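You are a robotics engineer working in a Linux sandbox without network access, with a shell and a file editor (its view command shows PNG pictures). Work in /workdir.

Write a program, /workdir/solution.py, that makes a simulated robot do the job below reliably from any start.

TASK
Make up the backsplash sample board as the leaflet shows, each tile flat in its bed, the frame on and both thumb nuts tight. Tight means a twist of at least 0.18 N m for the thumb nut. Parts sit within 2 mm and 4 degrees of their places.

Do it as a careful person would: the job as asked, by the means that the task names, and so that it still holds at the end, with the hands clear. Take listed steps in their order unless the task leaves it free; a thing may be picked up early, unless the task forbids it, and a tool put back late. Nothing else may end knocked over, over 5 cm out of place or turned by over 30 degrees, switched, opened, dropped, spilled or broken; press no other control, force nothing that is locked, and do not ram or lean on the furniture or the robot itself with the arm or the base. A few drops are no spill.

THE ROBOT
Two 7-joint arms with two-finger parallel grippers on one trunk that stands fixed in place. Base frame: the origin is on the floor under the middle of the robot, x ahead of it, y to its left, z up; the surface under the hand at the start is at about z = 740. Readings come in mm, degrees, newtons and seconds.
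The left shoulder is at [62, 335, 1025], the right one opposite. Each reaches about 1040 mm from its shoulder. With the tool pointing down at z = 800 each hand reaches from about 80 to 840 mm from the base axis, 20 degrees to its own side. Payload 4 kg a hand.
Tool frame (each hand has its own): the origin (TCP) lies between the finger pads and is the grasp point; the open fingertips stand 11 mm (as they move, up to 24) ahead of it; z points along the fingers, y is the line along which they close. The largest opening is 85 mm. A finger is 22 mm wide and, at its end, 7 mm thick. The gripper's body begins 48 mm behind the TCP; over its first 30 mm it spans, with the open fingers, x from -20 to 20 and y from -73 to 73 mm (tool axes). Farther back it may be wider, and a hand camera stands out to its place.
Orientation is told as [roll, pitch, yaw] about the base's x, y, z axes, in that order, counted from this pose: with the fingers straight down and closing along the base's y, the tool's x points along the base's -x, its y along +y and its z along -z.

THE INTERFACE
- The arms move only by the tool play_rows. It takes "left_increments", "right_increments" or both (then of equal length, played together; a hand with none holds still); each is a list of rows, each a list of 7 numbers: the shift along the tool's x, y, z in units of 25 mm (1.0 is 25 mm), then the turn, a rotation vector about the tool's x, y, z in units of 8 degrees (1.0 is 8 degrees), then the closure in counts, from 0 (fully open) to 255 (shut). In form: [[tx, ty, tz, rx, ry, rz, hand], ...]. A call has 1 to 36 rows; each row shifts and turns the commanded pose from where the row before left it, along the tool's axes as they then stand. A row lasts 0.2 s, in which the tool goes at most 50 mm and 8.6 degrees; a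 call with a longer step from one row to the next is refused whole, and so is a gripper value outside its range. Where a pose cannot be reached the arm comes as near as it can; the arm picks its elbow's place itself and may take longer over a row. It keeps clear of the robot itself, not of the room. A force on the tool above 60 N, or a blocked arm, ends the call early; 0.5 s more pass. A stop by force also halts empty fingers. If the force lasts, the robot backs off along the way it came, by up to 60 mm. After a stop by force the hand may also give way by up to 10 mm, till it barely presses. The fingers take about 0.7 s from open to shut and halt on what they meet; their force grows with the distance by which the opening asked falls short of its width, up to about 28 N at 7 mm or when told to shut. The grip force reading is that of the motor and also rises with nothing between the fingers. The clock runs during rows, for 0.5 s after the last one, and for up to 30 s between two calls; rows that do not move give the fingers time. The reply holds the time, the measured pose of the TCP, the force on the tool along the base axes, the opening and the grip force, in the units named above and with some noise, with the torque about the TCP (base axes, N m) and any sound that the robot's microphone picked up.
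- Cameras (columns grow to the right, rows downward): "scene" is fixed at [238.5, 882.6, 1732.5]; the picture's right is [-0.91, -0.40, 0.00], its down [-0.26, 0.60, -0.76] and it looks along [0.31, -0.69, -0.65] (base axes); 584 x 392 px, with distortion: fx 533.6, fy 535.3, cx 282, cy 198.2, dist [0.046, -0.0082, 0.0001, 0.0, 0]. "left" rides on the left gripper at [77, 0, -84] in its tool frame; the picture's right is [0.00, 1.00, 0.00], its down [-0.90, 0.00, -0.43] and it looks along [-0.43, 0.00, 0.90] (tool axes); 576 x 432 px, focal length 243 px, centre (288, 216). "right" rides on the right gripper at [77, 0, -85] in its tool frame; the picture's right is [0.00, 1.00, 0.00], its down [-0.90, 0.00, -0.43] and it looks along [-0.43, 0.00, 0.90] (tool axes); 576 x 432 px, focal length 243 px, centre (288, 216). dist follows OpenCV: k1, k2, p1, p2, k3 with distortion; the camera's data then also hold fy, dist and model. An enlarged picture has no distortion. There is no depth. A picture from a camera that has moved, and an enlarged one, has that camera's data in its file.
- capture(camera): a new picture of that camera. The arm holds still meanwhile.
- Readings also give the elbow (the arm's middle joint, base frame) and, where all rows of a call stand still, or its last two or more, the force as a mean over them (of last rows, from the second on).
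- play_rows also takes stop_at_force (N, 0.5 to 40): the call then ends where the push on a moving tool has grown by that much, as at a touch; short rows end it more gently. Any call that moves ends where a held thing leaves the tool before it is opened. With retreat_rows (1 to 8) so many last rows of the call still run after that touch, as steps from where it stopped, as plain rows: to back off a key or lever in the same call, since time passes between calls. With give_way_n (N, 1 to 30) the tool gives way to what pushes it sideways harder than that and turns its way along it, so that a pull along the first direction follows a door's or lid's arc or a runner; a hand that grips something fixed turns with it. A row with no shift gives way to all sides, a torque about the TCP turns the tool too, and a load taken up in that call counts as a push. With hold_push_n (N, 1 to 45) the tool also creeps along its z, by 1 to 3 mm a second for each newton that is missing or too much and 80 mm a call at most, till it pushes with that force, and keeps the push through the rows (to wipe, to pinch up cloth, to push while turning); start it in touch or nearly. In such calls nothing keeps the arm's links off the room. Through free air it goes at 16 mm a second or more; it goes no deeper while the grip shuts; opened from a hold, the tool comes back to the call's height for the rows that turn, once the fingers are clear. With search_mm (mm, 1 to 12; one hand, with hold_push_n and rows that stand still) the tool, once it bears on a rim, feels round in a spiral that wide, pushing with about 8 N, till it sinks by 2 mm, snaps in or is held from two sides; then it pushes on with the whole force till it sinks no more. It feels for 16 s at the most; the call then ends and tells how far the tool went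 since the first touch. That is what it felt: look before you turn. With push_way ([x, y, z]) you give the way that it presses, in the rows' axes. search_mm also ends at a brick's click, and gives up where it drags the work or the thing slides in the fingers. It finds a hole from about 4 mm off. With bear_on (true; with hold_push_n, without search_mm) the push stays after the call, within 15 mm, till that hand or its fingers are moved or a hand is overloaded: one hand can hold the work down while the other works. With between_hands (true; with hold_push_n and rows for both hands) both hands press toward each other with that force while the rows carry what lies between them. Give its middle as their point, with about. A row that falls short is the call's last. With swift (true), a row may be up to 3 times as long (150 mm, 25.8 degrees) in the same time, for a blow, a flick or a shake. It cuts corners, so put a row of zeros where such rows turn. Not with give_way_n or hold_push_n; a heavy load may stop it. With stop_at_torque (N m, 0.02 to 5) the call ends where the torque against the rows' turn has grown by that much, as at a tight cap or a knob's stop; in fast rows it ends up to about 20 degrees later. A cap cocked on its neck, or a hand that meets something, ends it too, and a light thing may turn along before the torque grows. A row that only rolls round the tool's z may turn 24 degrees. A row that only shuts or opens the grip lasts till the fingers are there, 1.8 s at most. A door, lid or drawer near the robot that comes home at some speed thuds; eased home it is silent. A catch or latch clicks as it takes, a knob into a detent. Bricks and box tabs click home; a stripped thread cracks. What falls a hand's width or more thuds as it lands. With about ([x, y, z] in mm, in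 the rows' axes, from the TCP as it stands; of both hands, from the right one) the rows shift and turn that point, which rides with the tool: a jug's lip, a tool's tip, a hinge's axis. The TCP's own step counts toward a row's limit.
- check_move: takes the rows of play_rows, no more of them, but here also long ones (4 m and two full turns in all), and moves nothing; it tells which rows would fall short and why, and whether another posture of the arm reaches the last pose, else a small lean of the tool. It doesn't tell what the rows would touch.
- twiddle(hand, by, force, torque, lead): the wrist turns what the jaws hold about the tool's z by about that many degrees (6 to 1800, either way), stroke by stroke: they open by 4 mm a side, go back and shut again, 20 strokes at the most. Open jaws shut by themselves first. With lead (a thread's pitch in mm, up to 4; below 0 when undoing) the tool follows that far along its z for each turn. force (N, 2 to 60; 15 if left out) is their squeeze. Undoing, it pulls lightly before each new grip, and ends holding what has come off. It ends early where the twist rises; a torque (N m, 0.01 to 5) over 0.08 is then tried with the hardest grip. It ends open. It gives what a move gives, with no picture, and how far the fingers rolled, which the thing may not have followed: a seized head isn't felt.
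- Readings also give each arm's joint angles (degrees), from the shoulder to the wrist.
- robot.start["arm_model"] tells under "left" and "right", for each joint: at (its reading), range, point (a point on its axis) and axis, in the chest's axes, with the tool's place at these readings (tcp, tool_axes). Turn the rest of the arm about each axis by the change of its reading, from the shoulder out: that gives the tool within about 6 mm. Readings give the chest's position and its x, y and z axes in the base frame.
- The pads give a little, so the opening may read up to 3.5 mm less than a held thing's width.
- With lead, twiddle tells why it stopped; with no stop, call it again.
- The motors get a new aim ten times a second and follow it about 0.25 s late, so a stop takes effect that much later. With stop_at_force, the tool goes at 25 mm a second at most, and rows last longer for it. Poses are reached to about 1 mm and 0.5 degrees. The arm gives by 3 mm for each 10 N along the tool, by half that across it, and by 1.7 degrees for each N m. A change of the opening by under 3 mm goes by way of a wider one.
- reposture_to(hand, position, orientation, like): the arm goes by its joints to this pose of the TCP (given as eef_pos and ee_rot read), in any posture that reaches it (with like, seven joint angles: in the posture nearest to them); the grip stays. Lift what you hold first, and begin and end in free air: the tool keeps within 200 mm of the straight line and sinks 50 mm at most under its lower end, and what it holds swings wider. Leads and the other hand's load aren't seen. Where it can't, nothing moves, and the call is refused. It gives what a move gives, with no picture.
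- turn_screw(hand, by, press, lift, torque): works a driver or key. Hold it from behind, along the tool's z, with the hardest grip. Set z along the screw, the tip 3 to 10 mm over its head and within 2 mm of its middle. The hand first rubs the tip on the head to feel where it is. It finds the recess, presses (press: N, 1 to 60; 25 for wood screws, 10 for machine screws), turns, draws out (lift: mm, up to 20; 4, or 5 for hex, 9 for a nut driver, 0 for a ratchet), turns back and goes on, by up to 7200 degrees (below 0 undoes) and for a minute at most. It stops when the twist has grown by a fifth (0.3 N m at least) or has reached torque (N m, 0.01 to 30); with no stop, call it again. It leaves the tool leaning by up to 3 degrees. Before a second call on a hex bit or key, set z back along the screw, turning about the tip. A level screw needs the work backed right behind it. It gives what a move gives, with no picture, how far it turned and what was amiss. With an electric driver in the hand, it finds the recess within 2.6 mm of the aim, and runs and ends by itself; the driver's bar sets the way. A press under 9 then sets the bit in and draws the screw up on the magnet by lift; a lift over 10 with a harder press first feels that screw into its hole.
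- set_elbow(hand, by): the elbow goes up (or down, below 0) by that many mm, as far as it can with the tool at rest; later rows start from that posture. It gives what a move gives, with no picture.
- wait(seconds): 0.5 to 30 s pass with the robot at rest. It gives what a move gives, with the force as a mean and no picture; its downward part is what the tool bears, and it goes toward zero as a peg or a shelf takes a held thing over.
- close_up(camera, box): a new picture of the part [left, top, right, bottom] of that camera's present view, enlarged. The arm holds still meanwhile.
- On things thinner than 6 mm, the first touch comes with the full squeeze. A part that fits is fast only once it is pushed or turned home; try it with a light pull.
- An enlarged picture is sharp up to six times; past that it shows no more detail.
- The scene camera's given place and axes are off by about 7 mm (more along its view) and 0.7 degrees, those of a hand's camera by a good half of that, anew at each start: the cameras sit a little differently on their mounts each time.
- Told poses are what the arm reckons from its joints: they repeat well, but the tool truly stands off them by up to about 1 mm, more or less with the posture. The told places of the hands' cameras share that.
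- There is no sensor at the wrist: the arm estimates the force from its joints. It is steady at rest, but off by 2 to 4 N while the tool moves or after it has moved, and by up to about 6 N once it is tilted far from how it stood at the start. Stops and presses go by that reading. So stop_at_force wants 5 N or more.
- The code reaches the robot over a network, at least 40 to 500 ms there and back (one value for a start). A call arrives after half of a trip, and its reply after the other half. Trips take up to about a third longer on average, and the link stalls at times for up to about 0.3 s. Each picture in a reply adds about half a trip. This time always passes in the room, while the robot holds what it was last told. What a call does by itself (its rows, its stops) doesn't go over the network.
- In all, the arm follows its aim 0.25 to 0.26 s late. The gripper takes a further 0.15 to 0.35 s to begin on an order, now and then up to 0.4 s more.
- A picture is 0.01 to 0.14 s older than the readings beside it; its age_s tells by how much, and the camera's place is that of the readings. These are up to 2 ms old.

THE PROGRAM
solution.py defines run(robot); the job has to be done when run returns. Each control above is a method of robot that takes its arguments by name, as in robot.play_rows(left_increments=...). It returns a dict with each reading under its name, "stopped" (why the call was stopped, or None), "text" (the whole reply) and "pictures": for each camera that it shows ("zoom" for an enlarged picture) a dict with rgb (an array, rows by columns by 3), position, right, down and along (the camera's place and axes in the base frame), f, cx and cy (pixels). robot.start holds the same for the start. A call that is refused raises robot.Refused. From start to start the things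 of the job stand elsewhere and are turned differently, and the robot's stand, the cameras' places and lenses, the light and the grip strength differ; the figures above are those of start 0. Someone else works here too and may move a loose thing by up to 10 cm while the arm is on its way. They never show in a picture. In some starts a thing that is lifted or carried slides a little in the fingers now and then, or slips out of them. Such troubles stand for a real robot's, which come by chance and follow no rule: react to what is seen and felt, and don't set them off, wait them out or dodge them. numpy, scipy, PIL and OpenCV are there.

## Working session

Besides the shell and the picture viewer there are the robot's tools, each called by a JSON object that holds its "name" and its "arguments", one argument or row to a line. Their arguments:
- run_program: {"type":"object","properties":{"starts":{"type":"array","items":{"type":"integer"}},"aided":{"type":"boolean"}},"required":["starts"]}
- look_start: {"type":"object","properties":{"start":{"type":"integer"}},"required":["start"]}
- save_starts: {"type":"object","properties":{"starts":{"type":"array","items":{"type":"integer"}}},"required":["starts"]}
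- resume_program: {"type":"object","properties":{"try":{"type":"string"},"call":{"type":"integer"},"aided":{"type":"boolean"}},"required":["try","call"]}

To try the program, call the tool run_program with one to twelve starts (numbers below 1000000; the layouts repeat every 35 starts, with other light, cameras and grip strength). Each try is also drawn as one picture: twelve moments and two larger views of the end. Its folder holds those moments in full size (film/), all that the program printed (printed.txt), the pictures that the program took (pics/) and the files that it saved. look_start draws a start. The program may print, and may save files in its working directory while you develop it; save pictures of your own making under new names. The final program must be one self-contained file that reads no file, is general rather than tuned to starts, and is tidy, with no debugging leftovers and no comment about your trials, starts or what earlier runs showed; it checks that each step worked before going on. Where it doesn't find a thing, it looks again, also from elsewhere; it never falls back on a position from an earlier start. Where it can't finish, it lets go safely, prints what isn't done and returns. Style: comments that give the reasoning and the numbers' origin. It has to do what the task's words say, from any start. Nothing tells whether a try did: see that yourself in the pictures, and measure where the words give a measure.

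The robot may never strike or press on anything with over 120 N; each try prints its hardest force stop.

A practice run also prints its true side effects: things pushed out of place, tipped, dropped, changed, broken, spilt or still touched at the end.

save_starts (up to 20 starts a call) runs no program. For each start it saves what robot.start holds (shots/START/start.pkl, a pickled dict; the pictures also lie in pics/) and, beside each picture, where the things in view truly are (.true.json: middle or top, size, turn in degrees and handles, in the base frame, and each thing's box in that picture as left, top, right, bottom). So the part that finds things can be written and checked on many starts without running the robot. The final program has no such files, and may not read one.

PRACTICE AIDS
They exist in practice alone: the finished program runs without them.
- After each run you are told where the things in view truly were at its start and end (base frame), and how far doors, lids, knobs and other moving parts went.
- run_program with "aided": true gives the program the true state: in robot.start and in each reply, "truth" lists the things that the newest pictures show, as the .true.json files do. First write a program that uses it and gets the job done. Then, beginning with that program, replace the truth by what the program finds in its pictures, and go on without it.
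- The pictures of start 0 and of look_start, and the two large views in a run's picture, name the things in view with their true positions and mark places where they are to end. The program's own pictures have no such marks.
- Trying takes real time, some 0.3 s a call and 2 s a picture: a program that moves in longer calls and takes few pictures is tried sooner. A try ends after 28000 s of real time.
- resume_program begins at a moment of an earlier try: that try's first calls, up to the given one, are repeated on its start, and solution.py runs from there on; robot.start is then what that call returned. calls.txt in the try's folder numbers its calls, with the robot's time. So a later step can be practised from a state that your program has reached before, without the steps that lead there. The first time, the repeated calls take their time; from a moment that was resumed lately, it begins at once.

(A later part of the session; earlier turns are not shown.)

{"name": "resume_program", "arguments": {
  "try": "020_start14",
  "call": 591,
  "aided": true
}}

```text
start 14: the program ran to its end; ended at 987 s after 9 calls; force stops 0; side effects: none; picture: runs/021_start14/film.png
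truly, at the start (base frame, mm): sample board middle [646.0, 34.0, 762.0], turned -174.0 degrees; travertine tile middle [663.0, -152.0, 745.0], turned -101.0 degrees; travertine tile middle [592.0, -312.0, 745.0], turned 3.0 degrees; medium slate strip middle [682.0, -396.0, 745.0], turned 72.0 degrees; short glass strip middle [610.0, -406.0, 745.0], turned 98.0 degrees; long glass strip middle [534.0, -389.0, 745.0], turned 155.0 degrees; short marble strip middle [747.0, -316.0, 745.0], turned -119.0 degrees; long glass strip middle [591.0, -176.0, 745.0], turned -93.0 degrees; medium glass strip middle [534.0, -178.0, 745.0], turned -72.0 degrees; travertine tile middle [796.0, -156.0, 745.0], turned -81.0 degrees; travertine tile middle [854.0, -350.0, 745.0], turned -83.0 degrees; sample frame middle [698.0, 292.0, 744.0], turned -10.0 degrees; thumb nut middle [699.0, 459.0, 747.0], turned 148.0 degrees; thumb nut middle [624.0, 456.0, 747.0], turned -53.0 degrees; model end wall middle [610.0, -487.0, 780.0], turned 0.0 degrees; model partition middle [610.0, -529.0, 780.0], turned 0.0 degrees
truly, at the end (base frame, mm): sample board middle [620.0, 161.0, 762.0], turned -176.0 degrees; travertine tile middle [675.0, 110.0, 759.0], turned -176.0 degrees; travertine tile middle [572.0, 103.0, 759.0], turned 4.0 degrees; medium slate strip middle [690.0, 152.0, 759.0], turned 4.0 degrees; short glass strip middle [635.0, 148.0, 759.0], turned -176.0 degrees; long glass strip middle [566.0, 143.0, 759.0], turned -176.0 degrees; short marble strip middle [701.0, 180.0, 759.0], turned -176.0 degrees; long glass strip middle [631.0, 175.0, 759.0], turned -176.0 degrees; medium glass strip middle [550.0, 169.0, 759.0], turned 4.0 degrees; travertine tile middle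 [668.0, 218.0, 759.0], turned 4.0 degrees; travertine tile middle [565.0, 211.0, 759.0], turned 4.0 degrees; sample frame middle [621.0, 162.0, 769.0], turned 4.0 degrees; thumb nut middle [699.0, 459.0, 747.0], turned 148.0 degrees; thumb nut middle [624.0, 456.0, 747.0], turned -53.0 degrees; model partition middle [610.0, -529.0, 780.0], turned 0.0 degrees; model end wall middle [610.0, -487.0, 780.0], turned 0.0 degrees
dragged [616.2, 247.1, 791.3] [1.1, -0.1, -175.6] [-0.2, -13.0, 1.7] [0.03, -0.13, -0.23] 20.0 [('board', [620.0, 161.0, 762.0], [740.0, 784.0], 0, -176.0), ('frame', [621.0, 162.0, 770.0], [764.0, 775.0], 0, 4.0)]
opened [616.2, 247.0, 791.1] [1.0, -0.1, -175.7] [0.2, -0.3, 1.9] [0.2, 0.07, -0.12] 30.4 [('board', [620.0, 161.0, 762.0], [740.0, 784.0], 0, -176.0), ('frame', [621.0, 162.0, 769.0], [764.0, 773.0], 0, 4.0)]
up [615.8, 252.4, 803.7] [0.6, -0.1, -175.3] [-1.2, -7.3, -1.5] [0.19, 0.13, -0.28] 31.5 [('board', [620.0, 161.0, 762.0], [740.0, 784.0], 0, -176.0), ('frame', [621.0, 162.0, 773.0], [763.0, 783.0], 3, 4.0)]
up [616.8, 258.3, 819.9] [0.1, 0.0, -174.8] [0.2, -0.8, 0.7] [0.45, 0.16, -0.28] 30.4 [('board', [620.0, 161.0, 762.0], [740.0, 784.0], 0, -176.0), ('frame', [621.0, 162.0, 769.0], [764.0, 773.0], 0, 4.0)]
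up [616.6, 258.2, 835.0] [0.1, 0.1, -174.8] [0.1, -0.4, 1.2] [0.32, 0.27, -0.25] 30.4 [('board', [620.0, 161.0, 762.0], [740.0, 784.0], 0, -176.0), ('frame', [621.0, 162.0, 769.0], [764.0, 773.0], 0, 4.0)]
```

```bash
cd /workdir; grep -c "> skim" runs/020_*/log.txt | tr '\n' ' '; echo; grep -c "> rub" runs/020_*/log.txt | tr '\n' ' '; echo; grep -B9 -A3 "TROUBLE the fingers did not come" runs/020_start11/log.txt runs/020_start14/log.txt | cut -c1-230; grep -B6 -A8 "TROUBLE the fingers did not meet" runs/020_start19/log.txt | cut -c1-200
```

```text
runs/020_start1/log.txt:2 runs/020_start10/log.txt:7 runs/020_start11/log.txt:3 runs/020_start12/log.txt:0 runs/020_start13/log.txt:12 runs/020_start14/log.txt:2 runs/020_start19/log.txt:0 runs/020_start3/log.txt:1 runs/020_start4/log.txt:0 runs/020_start7/log.txt:1 runs/020_start8/log.txt:3 runs/020_start9/log.txt:4 
runs/020_start1/log.txt:1 runs/020_start10/log.txt:6 runs/020_start11/log.txt:3 runs/020_start12/log.txt:0 runs/020_start13/log.txt:12 runs/020_start14/log.txt:0 runs/020_start19/log.txt:0 runs/020_start3/log.txt:0 runs/020_start4/log.txt:0 runs/020_start7/log.txt:1 runs/020_start8/log.txt:2 runs/020_start9/log.txt:3 
runs/020_start11/log.txt-[73 176s]  found board@[602, 30, 740]/-97 frame@[684, 332, 741]/2 travertine@[702, -292, 740]/36 travertine@[844, -360, 740]/8 travertine@[644, -396, 740]/8 travertine@[748, -164, 740]/36 long amber@[584, 
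runs/020_start11/log.txt-[73 176s] > transfer right long amber@[584, -218, 740]/116 [600.0, -270.0, 740.0] y-66.6 t0.0
runs/020_start11/log.txt-[73 176s]   > pick right long amber@[584, -218, 740]/116 [0.0, 0.0, 0.0] y0.0 t0.0
runs/020_start11/log.txt-[77 193s]    fit long amber  [v18] 10 [ 0.96  0.8  -1.99 -0.08 -0.25 -0.65] s1.00 n61
runs/020_start11/log.txt-[81 201s]  picked ground -0.03 o 23.2 held [ 0.    0.   25.23] j [15.5, 48.9, 6.1, 87.4, -6.7, 44.1, -71.3]
runs/020_start11/log.txt-[84 208s]  feel True 5.1
runs/020_start11/log.txt-[86 212s] > transfer right medium amber@[564, -138, 740]/8 [670.0, -240.0, 740.0] y23.4 t0.0
runs/020_start11/log.txt-[86 212s]   > pick right medium amber@[564, -138, 740]/8 [0.0, 0.0, 0.0] y0.0 t0.0
runs/020_start11/log.txt-[89 217s]    fit medium amber  [v19] 10 [ 1.44  1.41 -0.84 -0.03 -0.26 -1.73] s0.81 n56
runs/020_start11/log.txt:[92 224s]    TROUBLE the fingers did not come down beside the medium amber
runs/020_start11/log.txt-[92 224s] > let_go
runs/020_start11/log.txt-[94 227s]  > survey
runs/020_start11/log.txt-[108 256s] found board@[602, 30, 740]/-97 frame@[682, 332, 741]/2 travertine@[700, -292, 740]/40 travertine@[750, -166, 740]/32 travertine@[646, -396, 740]/8 travertine@[844, -360, 740]/8 long amber@[600, 
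--
runs/020_start14/log.txt-[244 419s]   fit short black  [v46] 0.8 [ 0.77 -0.38 -0.89  0.03  0.28 -0.09] s0.73 n38
runs/020_start14/log.txt-[244 419s]   fit short black  [v46] 6 [-1.35 -0.04  0.13  0.93 -4.63  0.05] s1.00 n36
runs/020_start14/log.txt-[244 419s]   fit short black  [v46] 6 [-1.99  0.32  2.3   0.97 -4.7   0.14] s1.00 n36
runs/020_start14/log.txt-[246 424s]   press -1.0
runs/020_start14/log.txt-[248 428s]   press -1.1
runs/020_start14/log.txt-[249 430s] TRUTH ('short black', -14, 13.5) [754.0, 764.0] 0 [-0.3 -0.6]
runs/020_start14/log.txt-[249 430s]  > pick right long amber@[536, -388, 740]/156 [0.0, 0.0, 0.0] y0.0 t0.0
runs/020_start14/log.txt-[252 435s]   fit long amber  [v47] 10 [-0.14 -6.89 -3.11  0.01  0.08 -1.09] s0.64 n28
runs/020_start14/log.txt-[252 435s]   lean [v47] long amber@[536, -388, 740]/156 [538.4, -383.0, 733.1] y154.9 t19.3 s0.68 n30
runs/020_start14/log.txt:[255 440s]   TROUBLE the fingers did not come down beside the long amber
runs/020_start14/log.txt-[255 440s] > let_go
runs/020_start14/log.txt-[257 443s]  > survey
runs/020_start14/log.txt-[272 469s] found board@[624, 52, 740]/-175 frame@[700, 290, 741]/170 travertine@[796, -156, 740]/100 travertine@[854, -350, 740]/96 long amber@[632, -408, 740]/156 medium amber@[536, -178, 740]/112 long bl
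[270 478s]   press -0.5
[271 480s] TRUTH ('long amber', 56, 13.5) [754.0, 764.0] 0 [ 0.6 -0.1]
[271 480s] > slide right marble@[806, -236, 740]/80 [-60.0, -20.0, 0.0]
[277 490s]  fit marble  [v51] 10 [ 0.66 -0.49 -0.99  0.07 -0.14 -5.27] s0.73 n35
[277 490s]  lean [v51] marble@[806, -236, 740]/80 [806.4, -235.0, 739.4] y73.2 t10.6 s0.95 n33
[280 497s]  feel False 0.5
[280 497s]  TROUBLE the fingers did not meet the marble
[280 497s] > let_go
[282 500s]  > survey
[297 528s] found board@[622, 80, 740]/-1 frame@[650, 322, 741]/2 travertine@[654, -284, 740]/88 travertine@[766, -108, 740]/140 medium amber@[532, -136, 740]/48 long black@[586, -322, 740]/84 marble@[
[297 528s] > slide right marble@[830, -312, 740]/80 [-80.0, 0.0, 0.0]
[301 543s]  fit marble  [v57] 10 [ 1.19 -0.69 -0.91  0.06 -0.08 -2.69] s0.77 n35
[304 549s]  feel True 9.8
[308 557s]  fit marble  [v58] 10 [ 0.04 -1.31 -1.2  -0.06 -0.1   0.  ] s0.82 n43
[308 557s]  > pick right marble@[751, -312, 740]/77 [0.0, 0.0, 0.0] y0.0 t0.0
```

```bash
cd /workdir; ls; wc -l src/*.py; cat build.sh; cat src/a_core.py
```

```text
ba0.py
ba1.py
build.sh
cands.pkl
ed.py
exp1.py
exp2.py
exp3.py
lay.py
lib0.py
mkresume.py
mont.py
mounts11.pkl
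pics
q0.pkl
runs
sheet.py
shots
solution.py
src
src_old
src_v1
src_v2
src_v3
src_v4
start0
sv.py
t1.py
t10.py
t11.py
t12.py
t13.py
t14.py
t15.py
t16.py
t17.py
t18.py
t19.py
t2.py
t20.py
t21.py
t22.py
t23.py
t24.py
t25.py
t26.py
t27.py
t3.py
t4.py
t5.py
t6.py
t7.py
t8.py
t9.py
tab.py
tl.py
   312 src/a_core.py
   202 src/b_model.py
   163 src/c_edges.py
   218 src/d_survey.py
   100 src/dev.py
   240 src/e_plan.py
   795 src/f_job.py
  2030 total
#!/bin/bash
cd /workdir
if [ "$1" = final ]; then cat src/[a-z]_*.py > solution.py; else cat src/[a-z]_*.py src/dev.py $1 > solution.py; fi
python3 -m pyflakes solution.py 2>/dev/null | head; python3 -c "import ast;ast.parse(open('solution.py').read())"
cd /tmp && python3 -c "import runpy;runpy.run_path(\"/workdir/solution.py\")"
"""Makes up the backsplash sample board: ten tiles in the leaflet's order, the frame, two thumb nuts.

Everything is measured with the hand cameras, by fitting the parts' known edges to the pictures. The job runs as a
loop of single actions, each planned afresh from what lies where. When a check fails, the hands let go, the table is
surveyed again and the loop goes on from what is then seen. Lengths are in mm, angles in degrees.
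"""

from contextlib import suppress
from copy import copy

import cv2
import numpy as np
from scipy.optimize import least_squares
from scipy.spatial.transform import Rotation


class Trouble(Exception):
    """A step did not work out; the caller may look again and retry."""


# ---------------------------------------------------------------- geometry

UP = np.array([0.0, 0.0, 1.0])
TOOL_DOWN = np.diag([-1.0, 1.0, -1.0])  # the tool's axes at roll, pitch and yaw 0


def unit(v):
    v = np.asarray(v, float)
    return v / max(np.linalg.norm(v), 1e-9)


def spin(vector):
    """Rotation matrix of a rotation vector."""
    return Rotation.from_rotvec(np.radians(np.asarray(vector, float))).as_matrix()


def rot_z(degrees):
    return spin([0, 0, degrees])


def heading(degrees):
    return np.array([np.cos(np.radians(degrees)), np.sin(np.radians(degrees)), 0.0])


def azimuth(v):
    return float(np.degrees(np.arctan2(v[1], v[0])))


def wrap(degrees, period=360.0):
    return (degrees + period / 2) % period - period / 2


def at_height(p, z):
    return np.array([p[0], p[1], z], float)


def gap_xy(a, b):
    return np.linalg.norm((np.asarray(a) - b)[..., :2], axis=-1)


class Pose:
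    """A rigid placement: origin p and axes R (columns)."""

    def __init__(self, p, R=None):
        self.p = np.array(p, float)
        self.R = np.eye(3) if R is None else np.array(R, float)

    def __matmul__(self, other):
        return Pose(self.p + self.R @ other.p, self.R @ other.R)

    def __call__(self, points):
        return np.asarray(points, float) @ self.R.T + self.p

    def inverse(self):
        return Pose(-self.R.T @ self.p, self.R.T)

    def turned(self, degrees):
        """Turned about its own z."""
        return Pose(self.p, self.R @ rot_z(degrees))

    def shifted(self, by):
        return Pose(self.p + by, self.R)

    def raised(self, by):
        return self.shifted(UP * by)

    def at(self, z):
        return Pose(at_height(self.p, z), self.R)

    def nudged(self, q):
        """Shifted by q[:3] and turned by q[3:] in its own axes."""
        return self @ Pose(q[:3], spin(q[3:6]))

    def offset_to(self, other):
        """The inverse of nudged."""
        d = self.inverse() @ other
        return np.r_[d.p, np.degrees(Rotation.from_matrix(d.R).as_rotvec())]

    @property
    def yaw(self):
        return azimuth(self.R[:, 0])

    @property
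    def tilt(self):
        return float(np.degrees(np.arccos(min(1.0, abs(self.R[2, 2])))))


ORIGIN = Pose([0, 0, 0])


def flat(p, yaw):
    return Pose(p, rot_z(yaw))


def tool_axes(yaw, lean=(0, 0, 0)):
    """Fingers down, turned by yaw, then leant by a level rotation vector."""
    return spin(lean) @ rot_z(yaw) @ TOOL_DOWN


def yaw_and_lean(R):
    """The inverse of tool_axes. The yaw runs from 0 to 360, because the wrists' ranges are centred on 180."""
    axis = np.cross(UP, -R[:, 2])
    lean = unit(axis) * np.degrees(np.arctan2(np.linalg.norm(axis), -R[2, 2]))
    return azimuth((spin(-lean) @ R @ TOOL_DOWN)[:, 0]) % 360, lean


# ---------------------------------------------------------------- the hands and their cameras

# The hand camera as the robot's data give it: its place on the tool, looking 25.5 degrees towards the fingers.
CAMERA_PITCH = np.radians(25.5)
MOUNT = Pose([77, 0, -85], np.array([[0, 1, 0],
                                     [-np.cos(CAMERA_PITCH), 0, -np.sin(CAMERA_PITCH)],
                                     [-np.sin(CAMERA_PITCH), 0, np.cos(CAMERA_PITCH)]]).T)
PICTURE = np.array([576.0, 432.0])
# From the arm model: the wrist is 309.5 behind the TCP, and at most 737 from the shoulder, of which 7 are kept in hand.
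WRIST, ARM = 309.5, 730.0


def camera_axes(picture):
    u, _, vt = np.linalg.svd(np.array([picture[k] for k in ("right", "down", "along")], float).T)
    return u @ vt


class View:
    """One picture with the pose of the camera and of the tool that carries it."""

    def __init__(self, picture, tool, mount, opening):
        self.rgb = np.asarray(picture["rgb"])
        # The darks are lifted, so that an edge counts alike in sun and shade.
        self.tones = cv2.GaussianBlur(128 * np.log1p(self.rgb.astype(np.float32) / 40), (0, 0), 0.7)
        self.f = float(picture["f"])
        self.centre = np.array([picture["cx"], picture["cy"]], float) - 0.5
        self.tool = tool
        self.camera = tool @ mount
        self.opening = opening

    def project(self, points, camera=None):
        q = (camera or self.camera).inverse()(points)
        return self.centre + self.f * q[..., :2] / np.maximum(q[..., 2:], 1.0)

    def inside(self, uv, margin):
        return ((uv > margin) & (uv < np.array(self.rgb.shape[1::-1]) - 1 - margin)).all(-1)

    def middle_at(self, z):
        """Where the middle of the picture meets the level z."""
        ray = self.camera.R @ np.r_[(np.array(self.rgb.shape[1::-1]) / 2 - self.centre) / self.f, 1]
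        return self.camera.p + ray * (z - self.camera.p[2]) / ray[2]


class Hand:
    """One arm, moved by absolute poses. aim mirrors the robot's commanded pose, from which the rows count."""

    def __init__(self, robot, name):
        self.robot, self.name = robot, name
        self.side = 1 if name == "left" else -1
        self.reading = robot.start
        chest = Pose(robot.start["chest position"], np.array(robot.start["chest axes"], float).T)
        self.shoulder = chest(robot.start["arm_model"][name]["point"][1])
        self.aim = self.pose
        self.closure = 0
        self.mount = MOUNT
        self.f = float(robot.start["pictures"][name]["f"])
        self.table = TABLE  # the table's height as this hand last felt it
        self.load = None  # the part in the fingers; its pose stays that from which it was picked
        self.gripped = self.held = None  # its pose in the tool's axes: as it was gripped, and as it was last seen

    @property
    def pose(self):
        turn = Rotation.from_euler("xyz", self.reading[self.name + "_ee_rot"], degrees=True)
        return Pose(self.reading[self.name + "_eef_pos"], turn.as_matrix() @ TOOL_DOWN)

    @property
    def opening(self):
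        return float(self.reading[self.name + "_opening"])

    @property
    def tips(self):
        """The height of the fingertips."""
        return self.pose([0, 0, tip_reach(self.opening)])[2]

    @staticmethod
    def waypoints(start, goal, step, turn=8.0, ease=True):
        """Poses along a straight way, at most step and turn apart; the yaw never passes the wrist's stop."""
        (yaw0, lean0), (yaw1, lean1) = yaw_and_lean(start.R), yaw_and_lean(goal.R)
        if abs(yaw1 - yaw0) > 300:
            yaw1 = yaw0 + wrap(yaw1 - yaw0)
        rows = max(np.linalg.norm(goal.p - start.p) / step, (abs(yaw1 - yaw0) + np.linalg.norm(lean1 - lean0)) / turn)
        pace = np.ones(max(1, int(np.ceil(rows))))
        if ease and rows > 1:
            pace = np.r_[0.35, 0.7, pace[1:], 0.7, 0.35]
        return [Pose(start.p + s * (goal.p - start.p), tool_axes(yaw0 + s * (yaw1 - yaw0), lean0 + s * (lean1 - lean0)))
                for s in np.cumsum(pace) / pace.sum()]

    def play(self, poses, **options):
        """Run through these poses, a row each. Returns why the robot stopped, if it did."""
        for first in range(0, len(poses), 36):
            way = [self.aim] + poses[first:first + 36]
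            steps = [a.offset_to(b) for a, b in zip(way, way[1:])]
            rows = [np.r_[q[:3] / 25, q[3:] / 8].tolist() + [self.closure] for q in steps]
            self.reading = self.robot.play_rows(**{self.name + "_increments": rows}, **options)
            self.aim = way[-1]
            if self.reading["stopped"]:
                # The robot leaves its commanded pose on the rows' line, as far along as the tool got.
                now = self.pose
                line = [a.nudged(q * s) for a, q in zip(way, steps) for s in np.linspace(0, 1, 11)]
                nearest = min(line, key=lambda pose: np.linalg.norm(pose.offset_to(now)))
                self.aim = nearest if np.linalg.norm(nearest.offset_to(now)) < 2 else now
                return self.reading["stopped"]
        return None

    def follow(self, poses):
        stopped = self.play(poses)
        if stopped:
            raise Trouble(f"the {self.name} arm {stopped}")

    def drawn_in(self, pose):
        """The pose, shifted towards the shoulder if the straight arm would fall short of it."""
        wrist = pose([0, 0, -WRIST]) - self.shoulder
        out = at_height(wrist, 0)
        return pose.shifted(-unit(out) * max(0.0, np.linalg.norm(out) - np.sqrt(ARM ** 2 - wrist[2] ** 2)))

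    def go(self, *goals, step=45.0, turn=8.0):
        """Move through free air, by straight ways."""
        goals = tuple(self.drawn_in(goal) for goal in goals)
        for _ in range(3):
            self.follow([pose for a, b in zip((self.aim,) + goals, goals) for pose in self.waypoints(a, b, step, turn)])
            if np.abs(self.aim.offset_to(self.pose)).max() < 1.6:
                return
            # Joint friction accounts for less than that, so the commanded pose was not where it was thought to be.
            self.aim, goals = self.pose, goals[-1:]
        if np.abs(goals[-1].offset_to(self.pose)).max() > 4:
            raise Trouble(f"the {self.name} arm cannot reach its goal")

    def settle(self, goal, within=0.3, tries=4):
        """Joint friction leaves the tool some 0.5 mm short, so the aim is led on by part of what is missing.

        A lean of some tenths of a degree is left alone: a wrist joint that breaks free throws the tool by a millimetre.
        """
        for attempt in range(tries):
            miss = self.pose.offset_to(goal) * [1, 1, 1, 0, 0, 1]
            if np.abs(miss * [1, 1, 0.4, 0, 0, 0.8]).max() <= within * (1 + 0.15 * attempt):
                break
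            self.play([self.aim.nudged(0.65 * miss)])

    def feel(self, lowest, expected=-np.inf, step=2.0, along=UP):
        """Go down gently till the tool bears on something, at most to the TCP height lowest. Tells whether it bears.

        The force reading wanders by some newtons, so a stop above the expected height counts only when it repeats.
        """
        last, end = np.inf, self.aim.shifted(along * (lowest - self.aim.p[2]) / along[2])
        while self.play(self.waypoints(self.aim, end, step, ease=False), stop_at_force=6):
            height = self.pose.p[2]
            if height < expected or height > last - 0.7:
                return True
            last = height
        # An outstretched arm is so soft that the force may stay under the stop, but the tool then hangs back.
        return self.pose.p[2] > lowest + 3

    def grip(self, closure):
        self.closure = closure
        self.play([self.aim])

    def unroll(self):
        """Roll the last joint back if it is near its stop (175), as it may be after turning a nut."""
        angle = self.reading[self.name + "_joint angles"][-1]
        if abs(angle) > 125:
            self.follow([self.aim.turned(-self.side * angle * share) for share in np.linspace(0, 1, 24)[1:]])

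    def unwind(self, pose):
        """Go by the joints to an elbow-up posture whose last joint is mid-range at yaw 180."""
        bearing = azimuth(pose.p - self.shoulder)
        like = [-self.side * bearing, 30, 0, 75, 0, 75, self.side * (180 + bearing - yaw_and_lean(pose.R)[0])]
        turn = Rotation.from_matrix(pose.R @ TOOL_DOWN).as_euler("xyz", degrees=True)
        self.reading = self.robot.reposture_to(hand=self.name, position=pose.p.tolist(), orientation=turn.tolist(),
                                               like=[float(v) for v in like])
        self.aim = self.pose

    def look(self, points=None):
        """A picture, enlarged as far as it can be with these points in it; past six times it would gain nothing."""
        box = None
        if points is not None:
            q = (self.pose @ self.mount).inverse()(points)
            uv = np.clip(PICTURE / 2 + self.f * q[:, :2] / np.maximum(q[:, 2:], 1.0), 0, PICTURE)
            share = max(1 / 6, (np.ptp(uv, axis=0) / PICTURE).max())
            if share < 0.9:
                half = share * PICTURE / 2
                middle = np.clip((uv.min(0) + uv.max(0)) / 2, half, PICTURE - half)
                box = [int(round(v)) for v in np.r_[middle - half, middle + half]]
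        reply = self.robot.close_up(camera=self.name, box=box) if box else self.robot.capture(camera=self.name)
        picture = reply["pictures"]["zoom" if box else self.name]
        # The camera's axes tell how the tool is turned more finely than the readings do.
        return View(picture, Pose(self.pose.p, camera_axes(picture) @ MOUNT.R.T), self.mount, self.opening)
```

```bash
cd /workdir; cat src/b_model.py src/c_edges.py
```

```text
# ---------------------------------------------------------------- the parts and the gripper
# Sizes are those of the kit, in mm. Board axes: x along its length, the red edge at -y, z up from its foot.

TABLE = 740.0
THICK = 10.0                                       # of every tile
FLOOR, RIB, BEARER, STUD = 14.0, 18.0, 24.3, 44.0  # tops of the beds' floor, the ribs, the frame's bearers, the studs
STUD_X = 122.0
PLAY = 0.5                                         # between a tile and the ribs, on each side
SIZES = {"travertine": (100, 50), "slate": (64, 23), "short black": (40, 23), "long amber": (92, 23),
         "marble": (40, 23), "long black": (92, 23), "medium amber": (64, 23),
         "frame": (276, 190), "nut": (26, 26), "board": (280, 194)}
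HEIGHTS = {"frame": 9.0, "nut": 14.0}
BAR_Y, BAR_WIDTH = 85.0, 20.0                      # the frame's long bars
OPENING = (196, 150)                               # the frame's window
# The leaflet's beds in its order, row by row towards the red edge: tile, x, y.
BEDS = [("travertine", -52, 54), ("travertine", 52, 54),
        ("slate", -70, 13.5), ("short black", -14, 13.5), ("long amber", 56, 13.5),
        ("marble", -82, -13.5), ("long black", -12, -13.5), ("medium amber", 70, -13.5),
        ("travertine", -52, -54), ("travertine", 52, -54)]
FRAME_STEP = ("frame", 0, 0)
STEPS = BEDS + [FRAME_STEP, ("nut", -STUD_X, 0), ("nut", STUD_X, 0)]


def home_of(step):
    """Where a step's part belongs, in the board's axes."""
    kind, x, y = step
    return Pose([x, y, {"frame": BEARER, "nut": BEARER + HEIGHTS["frame"]}.get(kind, FLOOR)])


def tip_reach(opening):
    """How far the fingertips stand ahead of the TCP; they swing on an arc as the gripper shuts."""
    return float(np.interp(opening, [0, 11, 21, 28, 38, 52, 58, 72, 85], [24.3, 24.6, 24.3, 23.9, 22.8, 20.9, 19.6, 16.1, 11.2]))


def counts(opening):
    """The closure that gives this opening."""
    return int(round((85.8 - opening) / 0.339))


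class Thing:
    """Something that lies on the table or the board; its pose is that of the middle of its underside."""

    def __init__(self, kind, pose, size=None):
        self.kind, self.pose = kind, pose
        self.size = np.array(SIZES[kind] if size is None else size, float)
        self.height = HEIGHTS.get(kind, THICK)
        self.width = BAR_WIDTH if kind == "frame" else self.size[1]
        self.upturned = False  # a nut that has dropped may lie collar up

    @property
    def shape(self):
        return UPTURNED_NUT if self.upturned else SHAPES[self.kind]

    @property
    def on_table(self):
        return self.pose.p[2] < TABLE + 3 and self.pose.tilt < 3

    @property
    def top(self):
        return self.outline(0, self.height)[:, 2].max()

    def outline(self, margin=0.0, z=0.0):
        """The corners, then the middles of the sides."""
        signs = np.array([[1, 1], [1, -1], [-1, -1], [-1, 1], [1, 0], [0, -1], [-1, 0], [0, 1]])
        return self.pose(np.c_[signs * (self.size / 2 + margin), np.full(8, z)])

    def gap(self, other, shifts=(0, 0, 0)):
        """The room between two footprints (separating axes), with this one shifted; below zero they overlap."""
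        axes = np.c_[self.pose.R[:2, :2], other.pose.R[:2, :2]]
        halves = np.abs(axes.T @ axes) @ np.r_[self.size, other.size] / 2
        return (np.abs((self.pose.p - other.pose.p + shifts)[..., :2] @ axes) - halves).max(-1)


class Block:
    """A box that may hide edges from a camera, given by its ends along the axes of a pose."""

    def __init__(self, pose, x, y, z):
        ends = np.array([x, y, z], float)
        self.pose, self.half = pose @ Pose(ends.mean(1)), np.abs(ends[:, 1] - ends[:, 0]) / 2

    def hides(self, eye, points):
        """Which points lie behind the box as seen from eye (slab test)."""
        back = self.pose.inverse()
        start = back(eye)
        rays = back(points) - start
        rays = np.where(np.abs(rays) < 1e-9, 1e-9, rays)
        a, b = (-self.half - start) / rays, (self.half - start) / rays
        enter, leave = np.minimum(a, b).max(-1), np.maximum(a, b).min(-1)
        return (enter < leave) & (enter < 0.995) & (leave > 0)


def gripper_blocks(tool, opening, held=False):
    """Boxes round the palm and the finger links, as the hand cameras see them."""
    half, tip = opening / 2, tip_reach(opening)
    blocks = [Block(tool, (-20, 20), (-42, 42), (-140, -48))]
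    for s in (1, -1):
        blocks += [Block(tool, (-12.5, 12.5), (s * (half + (0.6 if held else -1)), s * (half + 9)), (tip - 42, tip + 1)),
                   Block(tool, (-16, 16), (s * (half + 4), s * (half + 22)), (tip - 60, tip - 12)),
                   Block(tool, (-21, 21), (s * 0.85 * half, s * (half + 38)), (-75, tip - 44)),
                   Block(tool, (-21, 21), (s * 0.5 * half, s * 76), (-75, -42))]
        if held:
            # A held thing shows right up to the pads, except where it sinks into them.
            blocks.append(Block(tool, (-11, 11), (s * (half - 2), s * (half + 9)), (tip - 11, tip + 10)))
    return blocks


def part_blocks(kind, pose, margin=0.0):
    """Boxes round a part."""
    x, y = np.array(SIZES[kind]) / 2 + margin
    z = (0, HEIGHTS.get(kind, THICK) + margin)
    if kind == "frame":
        inner_x, inner_y = np.array(OPENING) / 2 - margin
        return [block for s in (1, -1) for block in (Block(pose, (-x, x), (s * inner_y, s * y), z),
                                                     Block(pose, (s * inner_x, s * x), (-y, y), z))]
    return [Block(pose, (-x, x), (-y, y), z)]


class Shape:
    """Short straight pieces of a thing's edges, in the thing's own axes.

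    A rim is given by its section: the corners (outward, height) of the wall from the top face down.
    A white rim is known to be brighter than what lies beside it.
    """

    def __init__(self):
        self.pieces, self.white = [], []
        self.blocks = []  # where the thing hides its own edges

    def piece(self, middle, half, out, section, white=False):
        corners = [middle + out * r + UP * z for r, z in section]
        faces = [UP] + [unit(out * (a[1] - b[1]) + UP * (b[0] - a[0])) for a, b in zip(section, section[1:])] + [-UP]
        for i, corner in enumerate(corners):
            self.pieces.append([corner, half, out, faces[i], faces[i + 1], corners[min(i + 1, len(corners) - 1)]])
            self.white.append(white)

    def frame(self, z):
        self.rectangle((0, 0, z), SIZES["frame"], FRAME_SECTION)
        return self.rectangle((0, 0, z), OPENING, FRAME_SECTION, hole=True)

    def rectangle(self, middle, size, section, hole=False, white=False, piece=10.0, trim=2.0):
        for out in np.array([[1, 0, 0], [-1, 0, 0], [0, 1, 0], [0, -1, 0]]):
            along = np.abs(np.cross(out, UP))
            run = along[:2] @ size - 2 * trim
            n = max(2, int(round(run / piece)))
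            for i in range(n):
                self.piece(middle + out * np.r_[size, 0] / 2 + along * run * ((i + 0.5) / n - 0.5), along * run / n / 2,
                           -out if hole else out, section, white)
        return self

    def circle(self, diameter, section, n, hole=False):
        for angle in np.arange(n) * 360.0 / n:
            out = heading(angle)
            self.piece(out * diameter / 2, heading(angle + 90) * diameter / n, -out if hole else out, section)
        return self

    def done(self):
        self.points, self.halves, self.outs, self.upper, self.lower, self.nexts = np.array(self.pieces, float).transpose(1, 0, 2)
        self.white = np.array(self.white)
        self.on_top = self.upper[:, 2] > 0.999
        return self

    def about(self, point):
        """The same shape with its origin at this point."""
        shape = copy(self)
        shape.points, shape.nexts = self.points - point, self.nexts - point
        return shape


TILE_SECTION = [(-0.92, THICK), (0, THICK - 1.1), (0, 1.2)]  # the edges are bevelled
RIB_SECTION = [(0, RIB), (-0.35, FLOOR)]
FRAME_SECTION = [(-0.5, 9), (0, 8.4), (-0.3, 0)]


def board_shape(laid=(), ribs_only=False):
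    """What shows of the board: the ribs round the empty beds and the tiles in the others, or the frame once it is on."""
    if FRAME_STEP in laid:
        return Shape().frame(BEARER).done()
    shape = Shape().rectangle((0, 0, 0), (213, 167), RIB_SECTION, white=True)
    for s in (1, -1):
        shape.blocks += [Block(ORIGIN, (s * 108, s * 135.5), (-50.5, 50.5), (FLOOR, BEARER)),
                         Block(ORIGIN, (s * (STUD_X - 4), s * (STUD_X + 4)), (-4, 4), (BEARER, STUD))]
    for bed in BEDS:
        kind, x, y = bed
        if bed in laid:
            if not ribs_only:
                shape.rectangle((x, y, FLOOR), SIZES[kind], TILE_SECTION[:2])
            half_x, half_y = np.array(SIZES[kind]) / 2
            shape.blocks.append(Block(home_of(bed), (-half_x, half_x), (-half_y, half_y), (0, TILE_SECTION[1][1])))
        else:
            shape.rectangle((x, y, 0), np.add(SIZES[kind], 2 * PLAY), RIB_SECTION, hole=True, white=True, trim=3)
    return shape.done()


GRID = board_shape()
SHAPES = {kind: Shape().rectangle((0, 0, 0), SIZES[kind], TILE_SECTION, piece=5).done() for kind, _, _ in BEDS}
SHAPES["frame"] = Shape().frame(0).done()
# The nut is a knurled head, 26 by 9, on a collar, 16 by 5. Its top face shows best inside the knurling.
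SHAPES["nut"] = Shape().circle(24, [(0, 14)], 24).circle(6.6, [(0, 14)], 12, hole=True).done()
UPTURNED_NUT = Shape().circle(26, [(0, 9)], 24).circle(16, [(0, 14)], 16).circle(6.6, [(0, 14)], 12, hole=True).done()
DISTANT_NUT = Shape().circle(26, [(0, 9)], 24).circle(6.6, [(0, 14)], 12, hole=True).done()  # fits either way up


# ---------------------------------------------------------------- measuring a pose by its edges

def contrast(slope):
    """The size of a change of colour; a change of hue counts more than one of brightness, which shadows cause too."""
    grey = slope.mean(-1)
    return np.sqrt(grey ** 2 + 2 * ((slope - grey[..., None]) ** 2).sum(-1))


class Profiles:
    """How strongly the picture changes across each visible piece of a shape, near where it is expected."""

    def __init__(self, view, pose, shape, reach, blocks=(), held=False):
        points, halves, outs = pose(shape.points), shape.halves @ pose.R.T, shape.outs @ pose.R.T
        eye = view.camera.p
        upper, lower = (((eye - points) * (face @ pose.R.T)).sum(1) > 0 for face in (shape.upper, shape.lower))
        uv = view.project(points)
        along = (view.project(points + halves) - view.project(points - halves)) / 2
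        normal = along[:, ::-1] * [1, -1] / np.maximum(np.linalg.norm(along, axis=1, keepdims=True), 1e-6)
        normal *= np.sign(((view.project(points + outs) - uv) * normal).sum(1))[:, None]
        # A crease that lies within 2.5 pixels of the next edge cannot be told from it.
        crease = upper & lower
        seen = upper & ~(crease & (((view.project(pose(shape.nexts)) - uv) * normal).sum(1) < 2.5))
        seen &= view.inside(uv - along, 4) & view.inside(uv + along, 4)
        for block in list(blocks) + gripper_blocks(view.tool, view.opening, held):
            seen &= ~(block.hides(eye, points - halves) | block.hides(eye, points + halves))
        for block in shape.blocks:
            ends = (shape.points - shape.halves, shape.points + shape.halves)
            seen &= ~np.any([block.hides(pose.inverse()(eye), end) for end in ends], 0)
        self.view, self.index = view, np.flatnonzero(seen)
        if not seen.any():
            return
        self.local, self.uv, self.normal, self.crease = shape.points[seen], uv[seen], normal[seen], crease[seen]
        self.scale = view.f / view.camera.inverse()(points[seen])[:, 2]
        self.step = 0.5 if reach * self.scale.max() < 30 else 1.0
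        half = int(np.ceil((reach * self.scale.max() + 3) / self.step))
        self.offsets = np.arange(-half, half + 1) * self.step
        lines = self.uv[:, None] + along[seen][:, None] * np.linspace(-1, 1, 9)[None, :, None]
        grid = (lines[:, :, None] + self.normal[:, None, None] * self.offsets[None, None, :, None]).astype(np.float32)
        colours = cv2.remap(view.tones, grid.reshape(-1, len(self.offsets), 2), None, cv2.INTER_LINEAR,
                            borderMode=cv2.BORDER_REPLICATE).reshape(len(self.uv), 9, -1, 3).mean(1)
        slope = np.gradient(colours, self.step, axis=1)
        self.change = np.where(shape.white[seen, None], np.maximum(-slope.mean(2), 0), contrast(slope))

    def shift(self, pose, camera=None):
        """How many pixels each piece lies outside where it was expected, for another pose."""
        return ((self.view.project(pose(self.local), camera) - self.uv) * self.normal).sum(1)

    def rates(self, pose):
        return np.array([self.shift(pose.nudged(q * 0.1)) - self.shift(pose) for q in np.eye(6)]).T * 10

    def peaks(self, reach):
        """The strongest edge within reach of each piece: its offset in pixels and its weight."""
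        near = np.abs(self.offsets) <= np.maximum(reach * self.scale, 1.3)[:, None]
        k = np.clip(np.where(near, self.change, -1).argmax(1), 1, len(self.offsets) - 2)
        a, b, c = (self.change[np.arange(len(k)), k + i] for i in (-1, 0, 1))
        found = (b >= a) & (b >= c) & (b > 1.5)
        offset = self.offsets[k] + self.step * np.clip(0.5 * (a - c) / np.minimum(a - 2 * b + c, -1e-6), -1, 1)
        return offset, found * np.minimum(1, b / 8) ** 0.5 * np.where(self.crease, 0.7, 1.0)


def profiles(views, pose, shape, reach, blocks=(), held=False):
    return [p for p in (Profiles(view, pose, shape, reach, blocks, held) for view in views) if len(p.index)]


def search(views, pose, shape, spread, blocks=(), held=False):
    """The pose within +-spread (mm, degrees) at which the edges fit best: a swarm of trials, coarse to fine."""
    spread = np.maximum(np.array(spread, float), 1e-3)
    radius = np.linalg.norm(shape.points[:, :2], axis=1).max()
    reach = np.linalg.norm(spread[:3]) + np.radians(np.linalg.norm(spread[3:] * [0.4, 0.6, 1])) * radius
    seen = profiles(views, pose, shape, reach, blocks, held)
    if not seen:
        return pose
    rates = [p.rates(pose) for p in seen]
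    moves = np.concatenate([r / p.scale[:, None] for r, p in zip(rates, seen)])
    random = np.random.default_rng(0)
    trials = random.uniform(-spread, spread, (8000, 6))
    blur = max(reach / 12, 0.3)
    while True:
        score = np.zeros(len(trials), np.float32)
        for p, rate in zip(seen, rates):
            width = blur * np.median(p.scale) / p.step
            strength = np.sqrt(p.change).astype(np.float32) * np.where(p.crease, 0.55, 1.0).astype(np.float32)[:, None]
            strength = cv2.GaussianBlur(cv2.dilate(strength, np.ones((1, 2 * int(width / 2) + 1))), (0, 1), max(0.5, 0.7 * width))
            columns = np.clip(np.rint(trials @ rate.T / p.step).astype(int) + len(p.offsets) // 2, 0, len(p.offsets) - 1)
            score += strength[np.arange(len(strength)), columns].sum(1)
        score *= 1 - 0.01 * ((trials / spread) ** 2).sum(1)
        best = trials[np.argsort(-score)[:60]]
        if blur < 0.16:
            return pose.nudged(best[0])
        cloud = np.linalg.cholesky(np.linalg.inv(moves.T @ moves / len(moves) / (0.6 * blur) ** 2 + np.diag((spread / 3) ** -2.0)))
        trials = np.clip(np.r_[best, np.repeat(best, 40, 0) + random.normal(size=(2400, 6)) @ cloud.T], -spread, spread)
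        blur *= 0.6


class Fit:
    """A measured pose, with the share of the visible outline and the number of pieces that agree with it."""

    def __init__(self, pose, support=0.0, count=0):
        self.pose, self.support, self.count = pose, support, count

    @property
    def merit(self):
        """For comparing fits of one shape in the same pictures."""
        return self.count * self.support ** 2


def refine(views, pose, shape, freedom, blocks=(), held=False, expected=None):
    """Least-squares pose from the edges; freedom gives the spread allowed about the expected pose."""
    freedom = np.maximum(np.array(freedom, float), 1e-3)
    expected = expected or pose
    for reach in (0.6, 0.45, 0.4):
        seen = profiles(views, pose, shape, reach, blocks, held)
        if not seen:
            return Fit(pose)
        offset, weight = (np.concatenate(column) for column in zip(*[p.peaks(reach) for p in seen]))
        scale = np.concatenate([p.scale for p in seen])
        noise = np.hypot(0.3, 0.05 * scale)
        rates = np.concatenate([p.rates(pose) for p in seen])
        q, pull = np.zeros(6), pose.offset_to(expected)
        for width in (4, 3, 2, 2):
            trust = (weight / noise) ** 2 / (1 + ((offset - rates @ q) / noise / width) ** 2) ** 2
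            normal = rates.T @ (rates * trust[:, None]) + np.diag(freedom ** -2.0)
            q = np.linalg.solve(normal, rates.T @ (trust * offset) + pull / freedom ** 2)
        pose = pose.nudged(q)
    good = (weight > 0.3) & (np.abs(offset - rates @ q) < np.maximum(0.9, 0.25 * scale))
    outline = ~np.concatenate([p.crease for p in seen])
    return Fit(pose, float(good[outline].mean()) if outline.any() else 0.0, int(good.sum()))


def locate(views, pose, shape, spread, blocks=(), held=False):
    spread = np.array(spread, float)
    found = search(views, pose, shape, spread, blocks, held)
    if np.abs(pose.offset_to(found)).max() > 2.5:
        found = search(views, found, shape, np.minimum(spread, 2.0), blocks, held)
    return refine(views, found, shape, spread * 0.7, blocks, held, expected=pose)


def fit_mount(views, board):
    """The camera's true place on the hand, and the board's, from views of the ribs at several turns."""
    mount = MOUNT
    for spread in ((16, 16, 16, 1.2, 1.2, 3), (2.5, 2.5, 3, 0.6, 0.6, 0.8)):
        marks = []
        for view in views:
            view.camera = view.tool @ mount
            fit = locate([view], board, GRID, spread)
            if fit.support > 0.5:
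                marks += [(p, *p.peaks(0.6)) for p in profiles([view], fit.pose, GRID, 0.6)]
        if len(marks) < 2:
            break

        def misses(q):
            pose, fixed = board.nudged(np.r_[q[:2], 0, 0, 0, q[2]]), MOUNT.nudged(q[3:])
            # The last terms hold the mount to the errors that the robot's data allow it.
            return np.concatenate([((p.shift(pose, p.view.tool @ fixed) - offset) * weight / p.scale)[weight > 0]
                                   for p, offset, weight in marks] + [q[3:] / [4, 4, 6, 0.4, 0.4, 0.4] * 2])

        q = least_squares(misses, np.zeros(9), loss="soft_l1", f_scale=0.5).x
        mount, board, miss = MOUNT.nudged(q[3:]), board.nudged(np.r_[q[:2], 0, 0, 0, q[2]]), np.median(np.abs(misses(q)))
    if len(marks) < len(views) or miss > 0.6:
        raise Trouble("the views of the board do not agree")
    return mount, board
```

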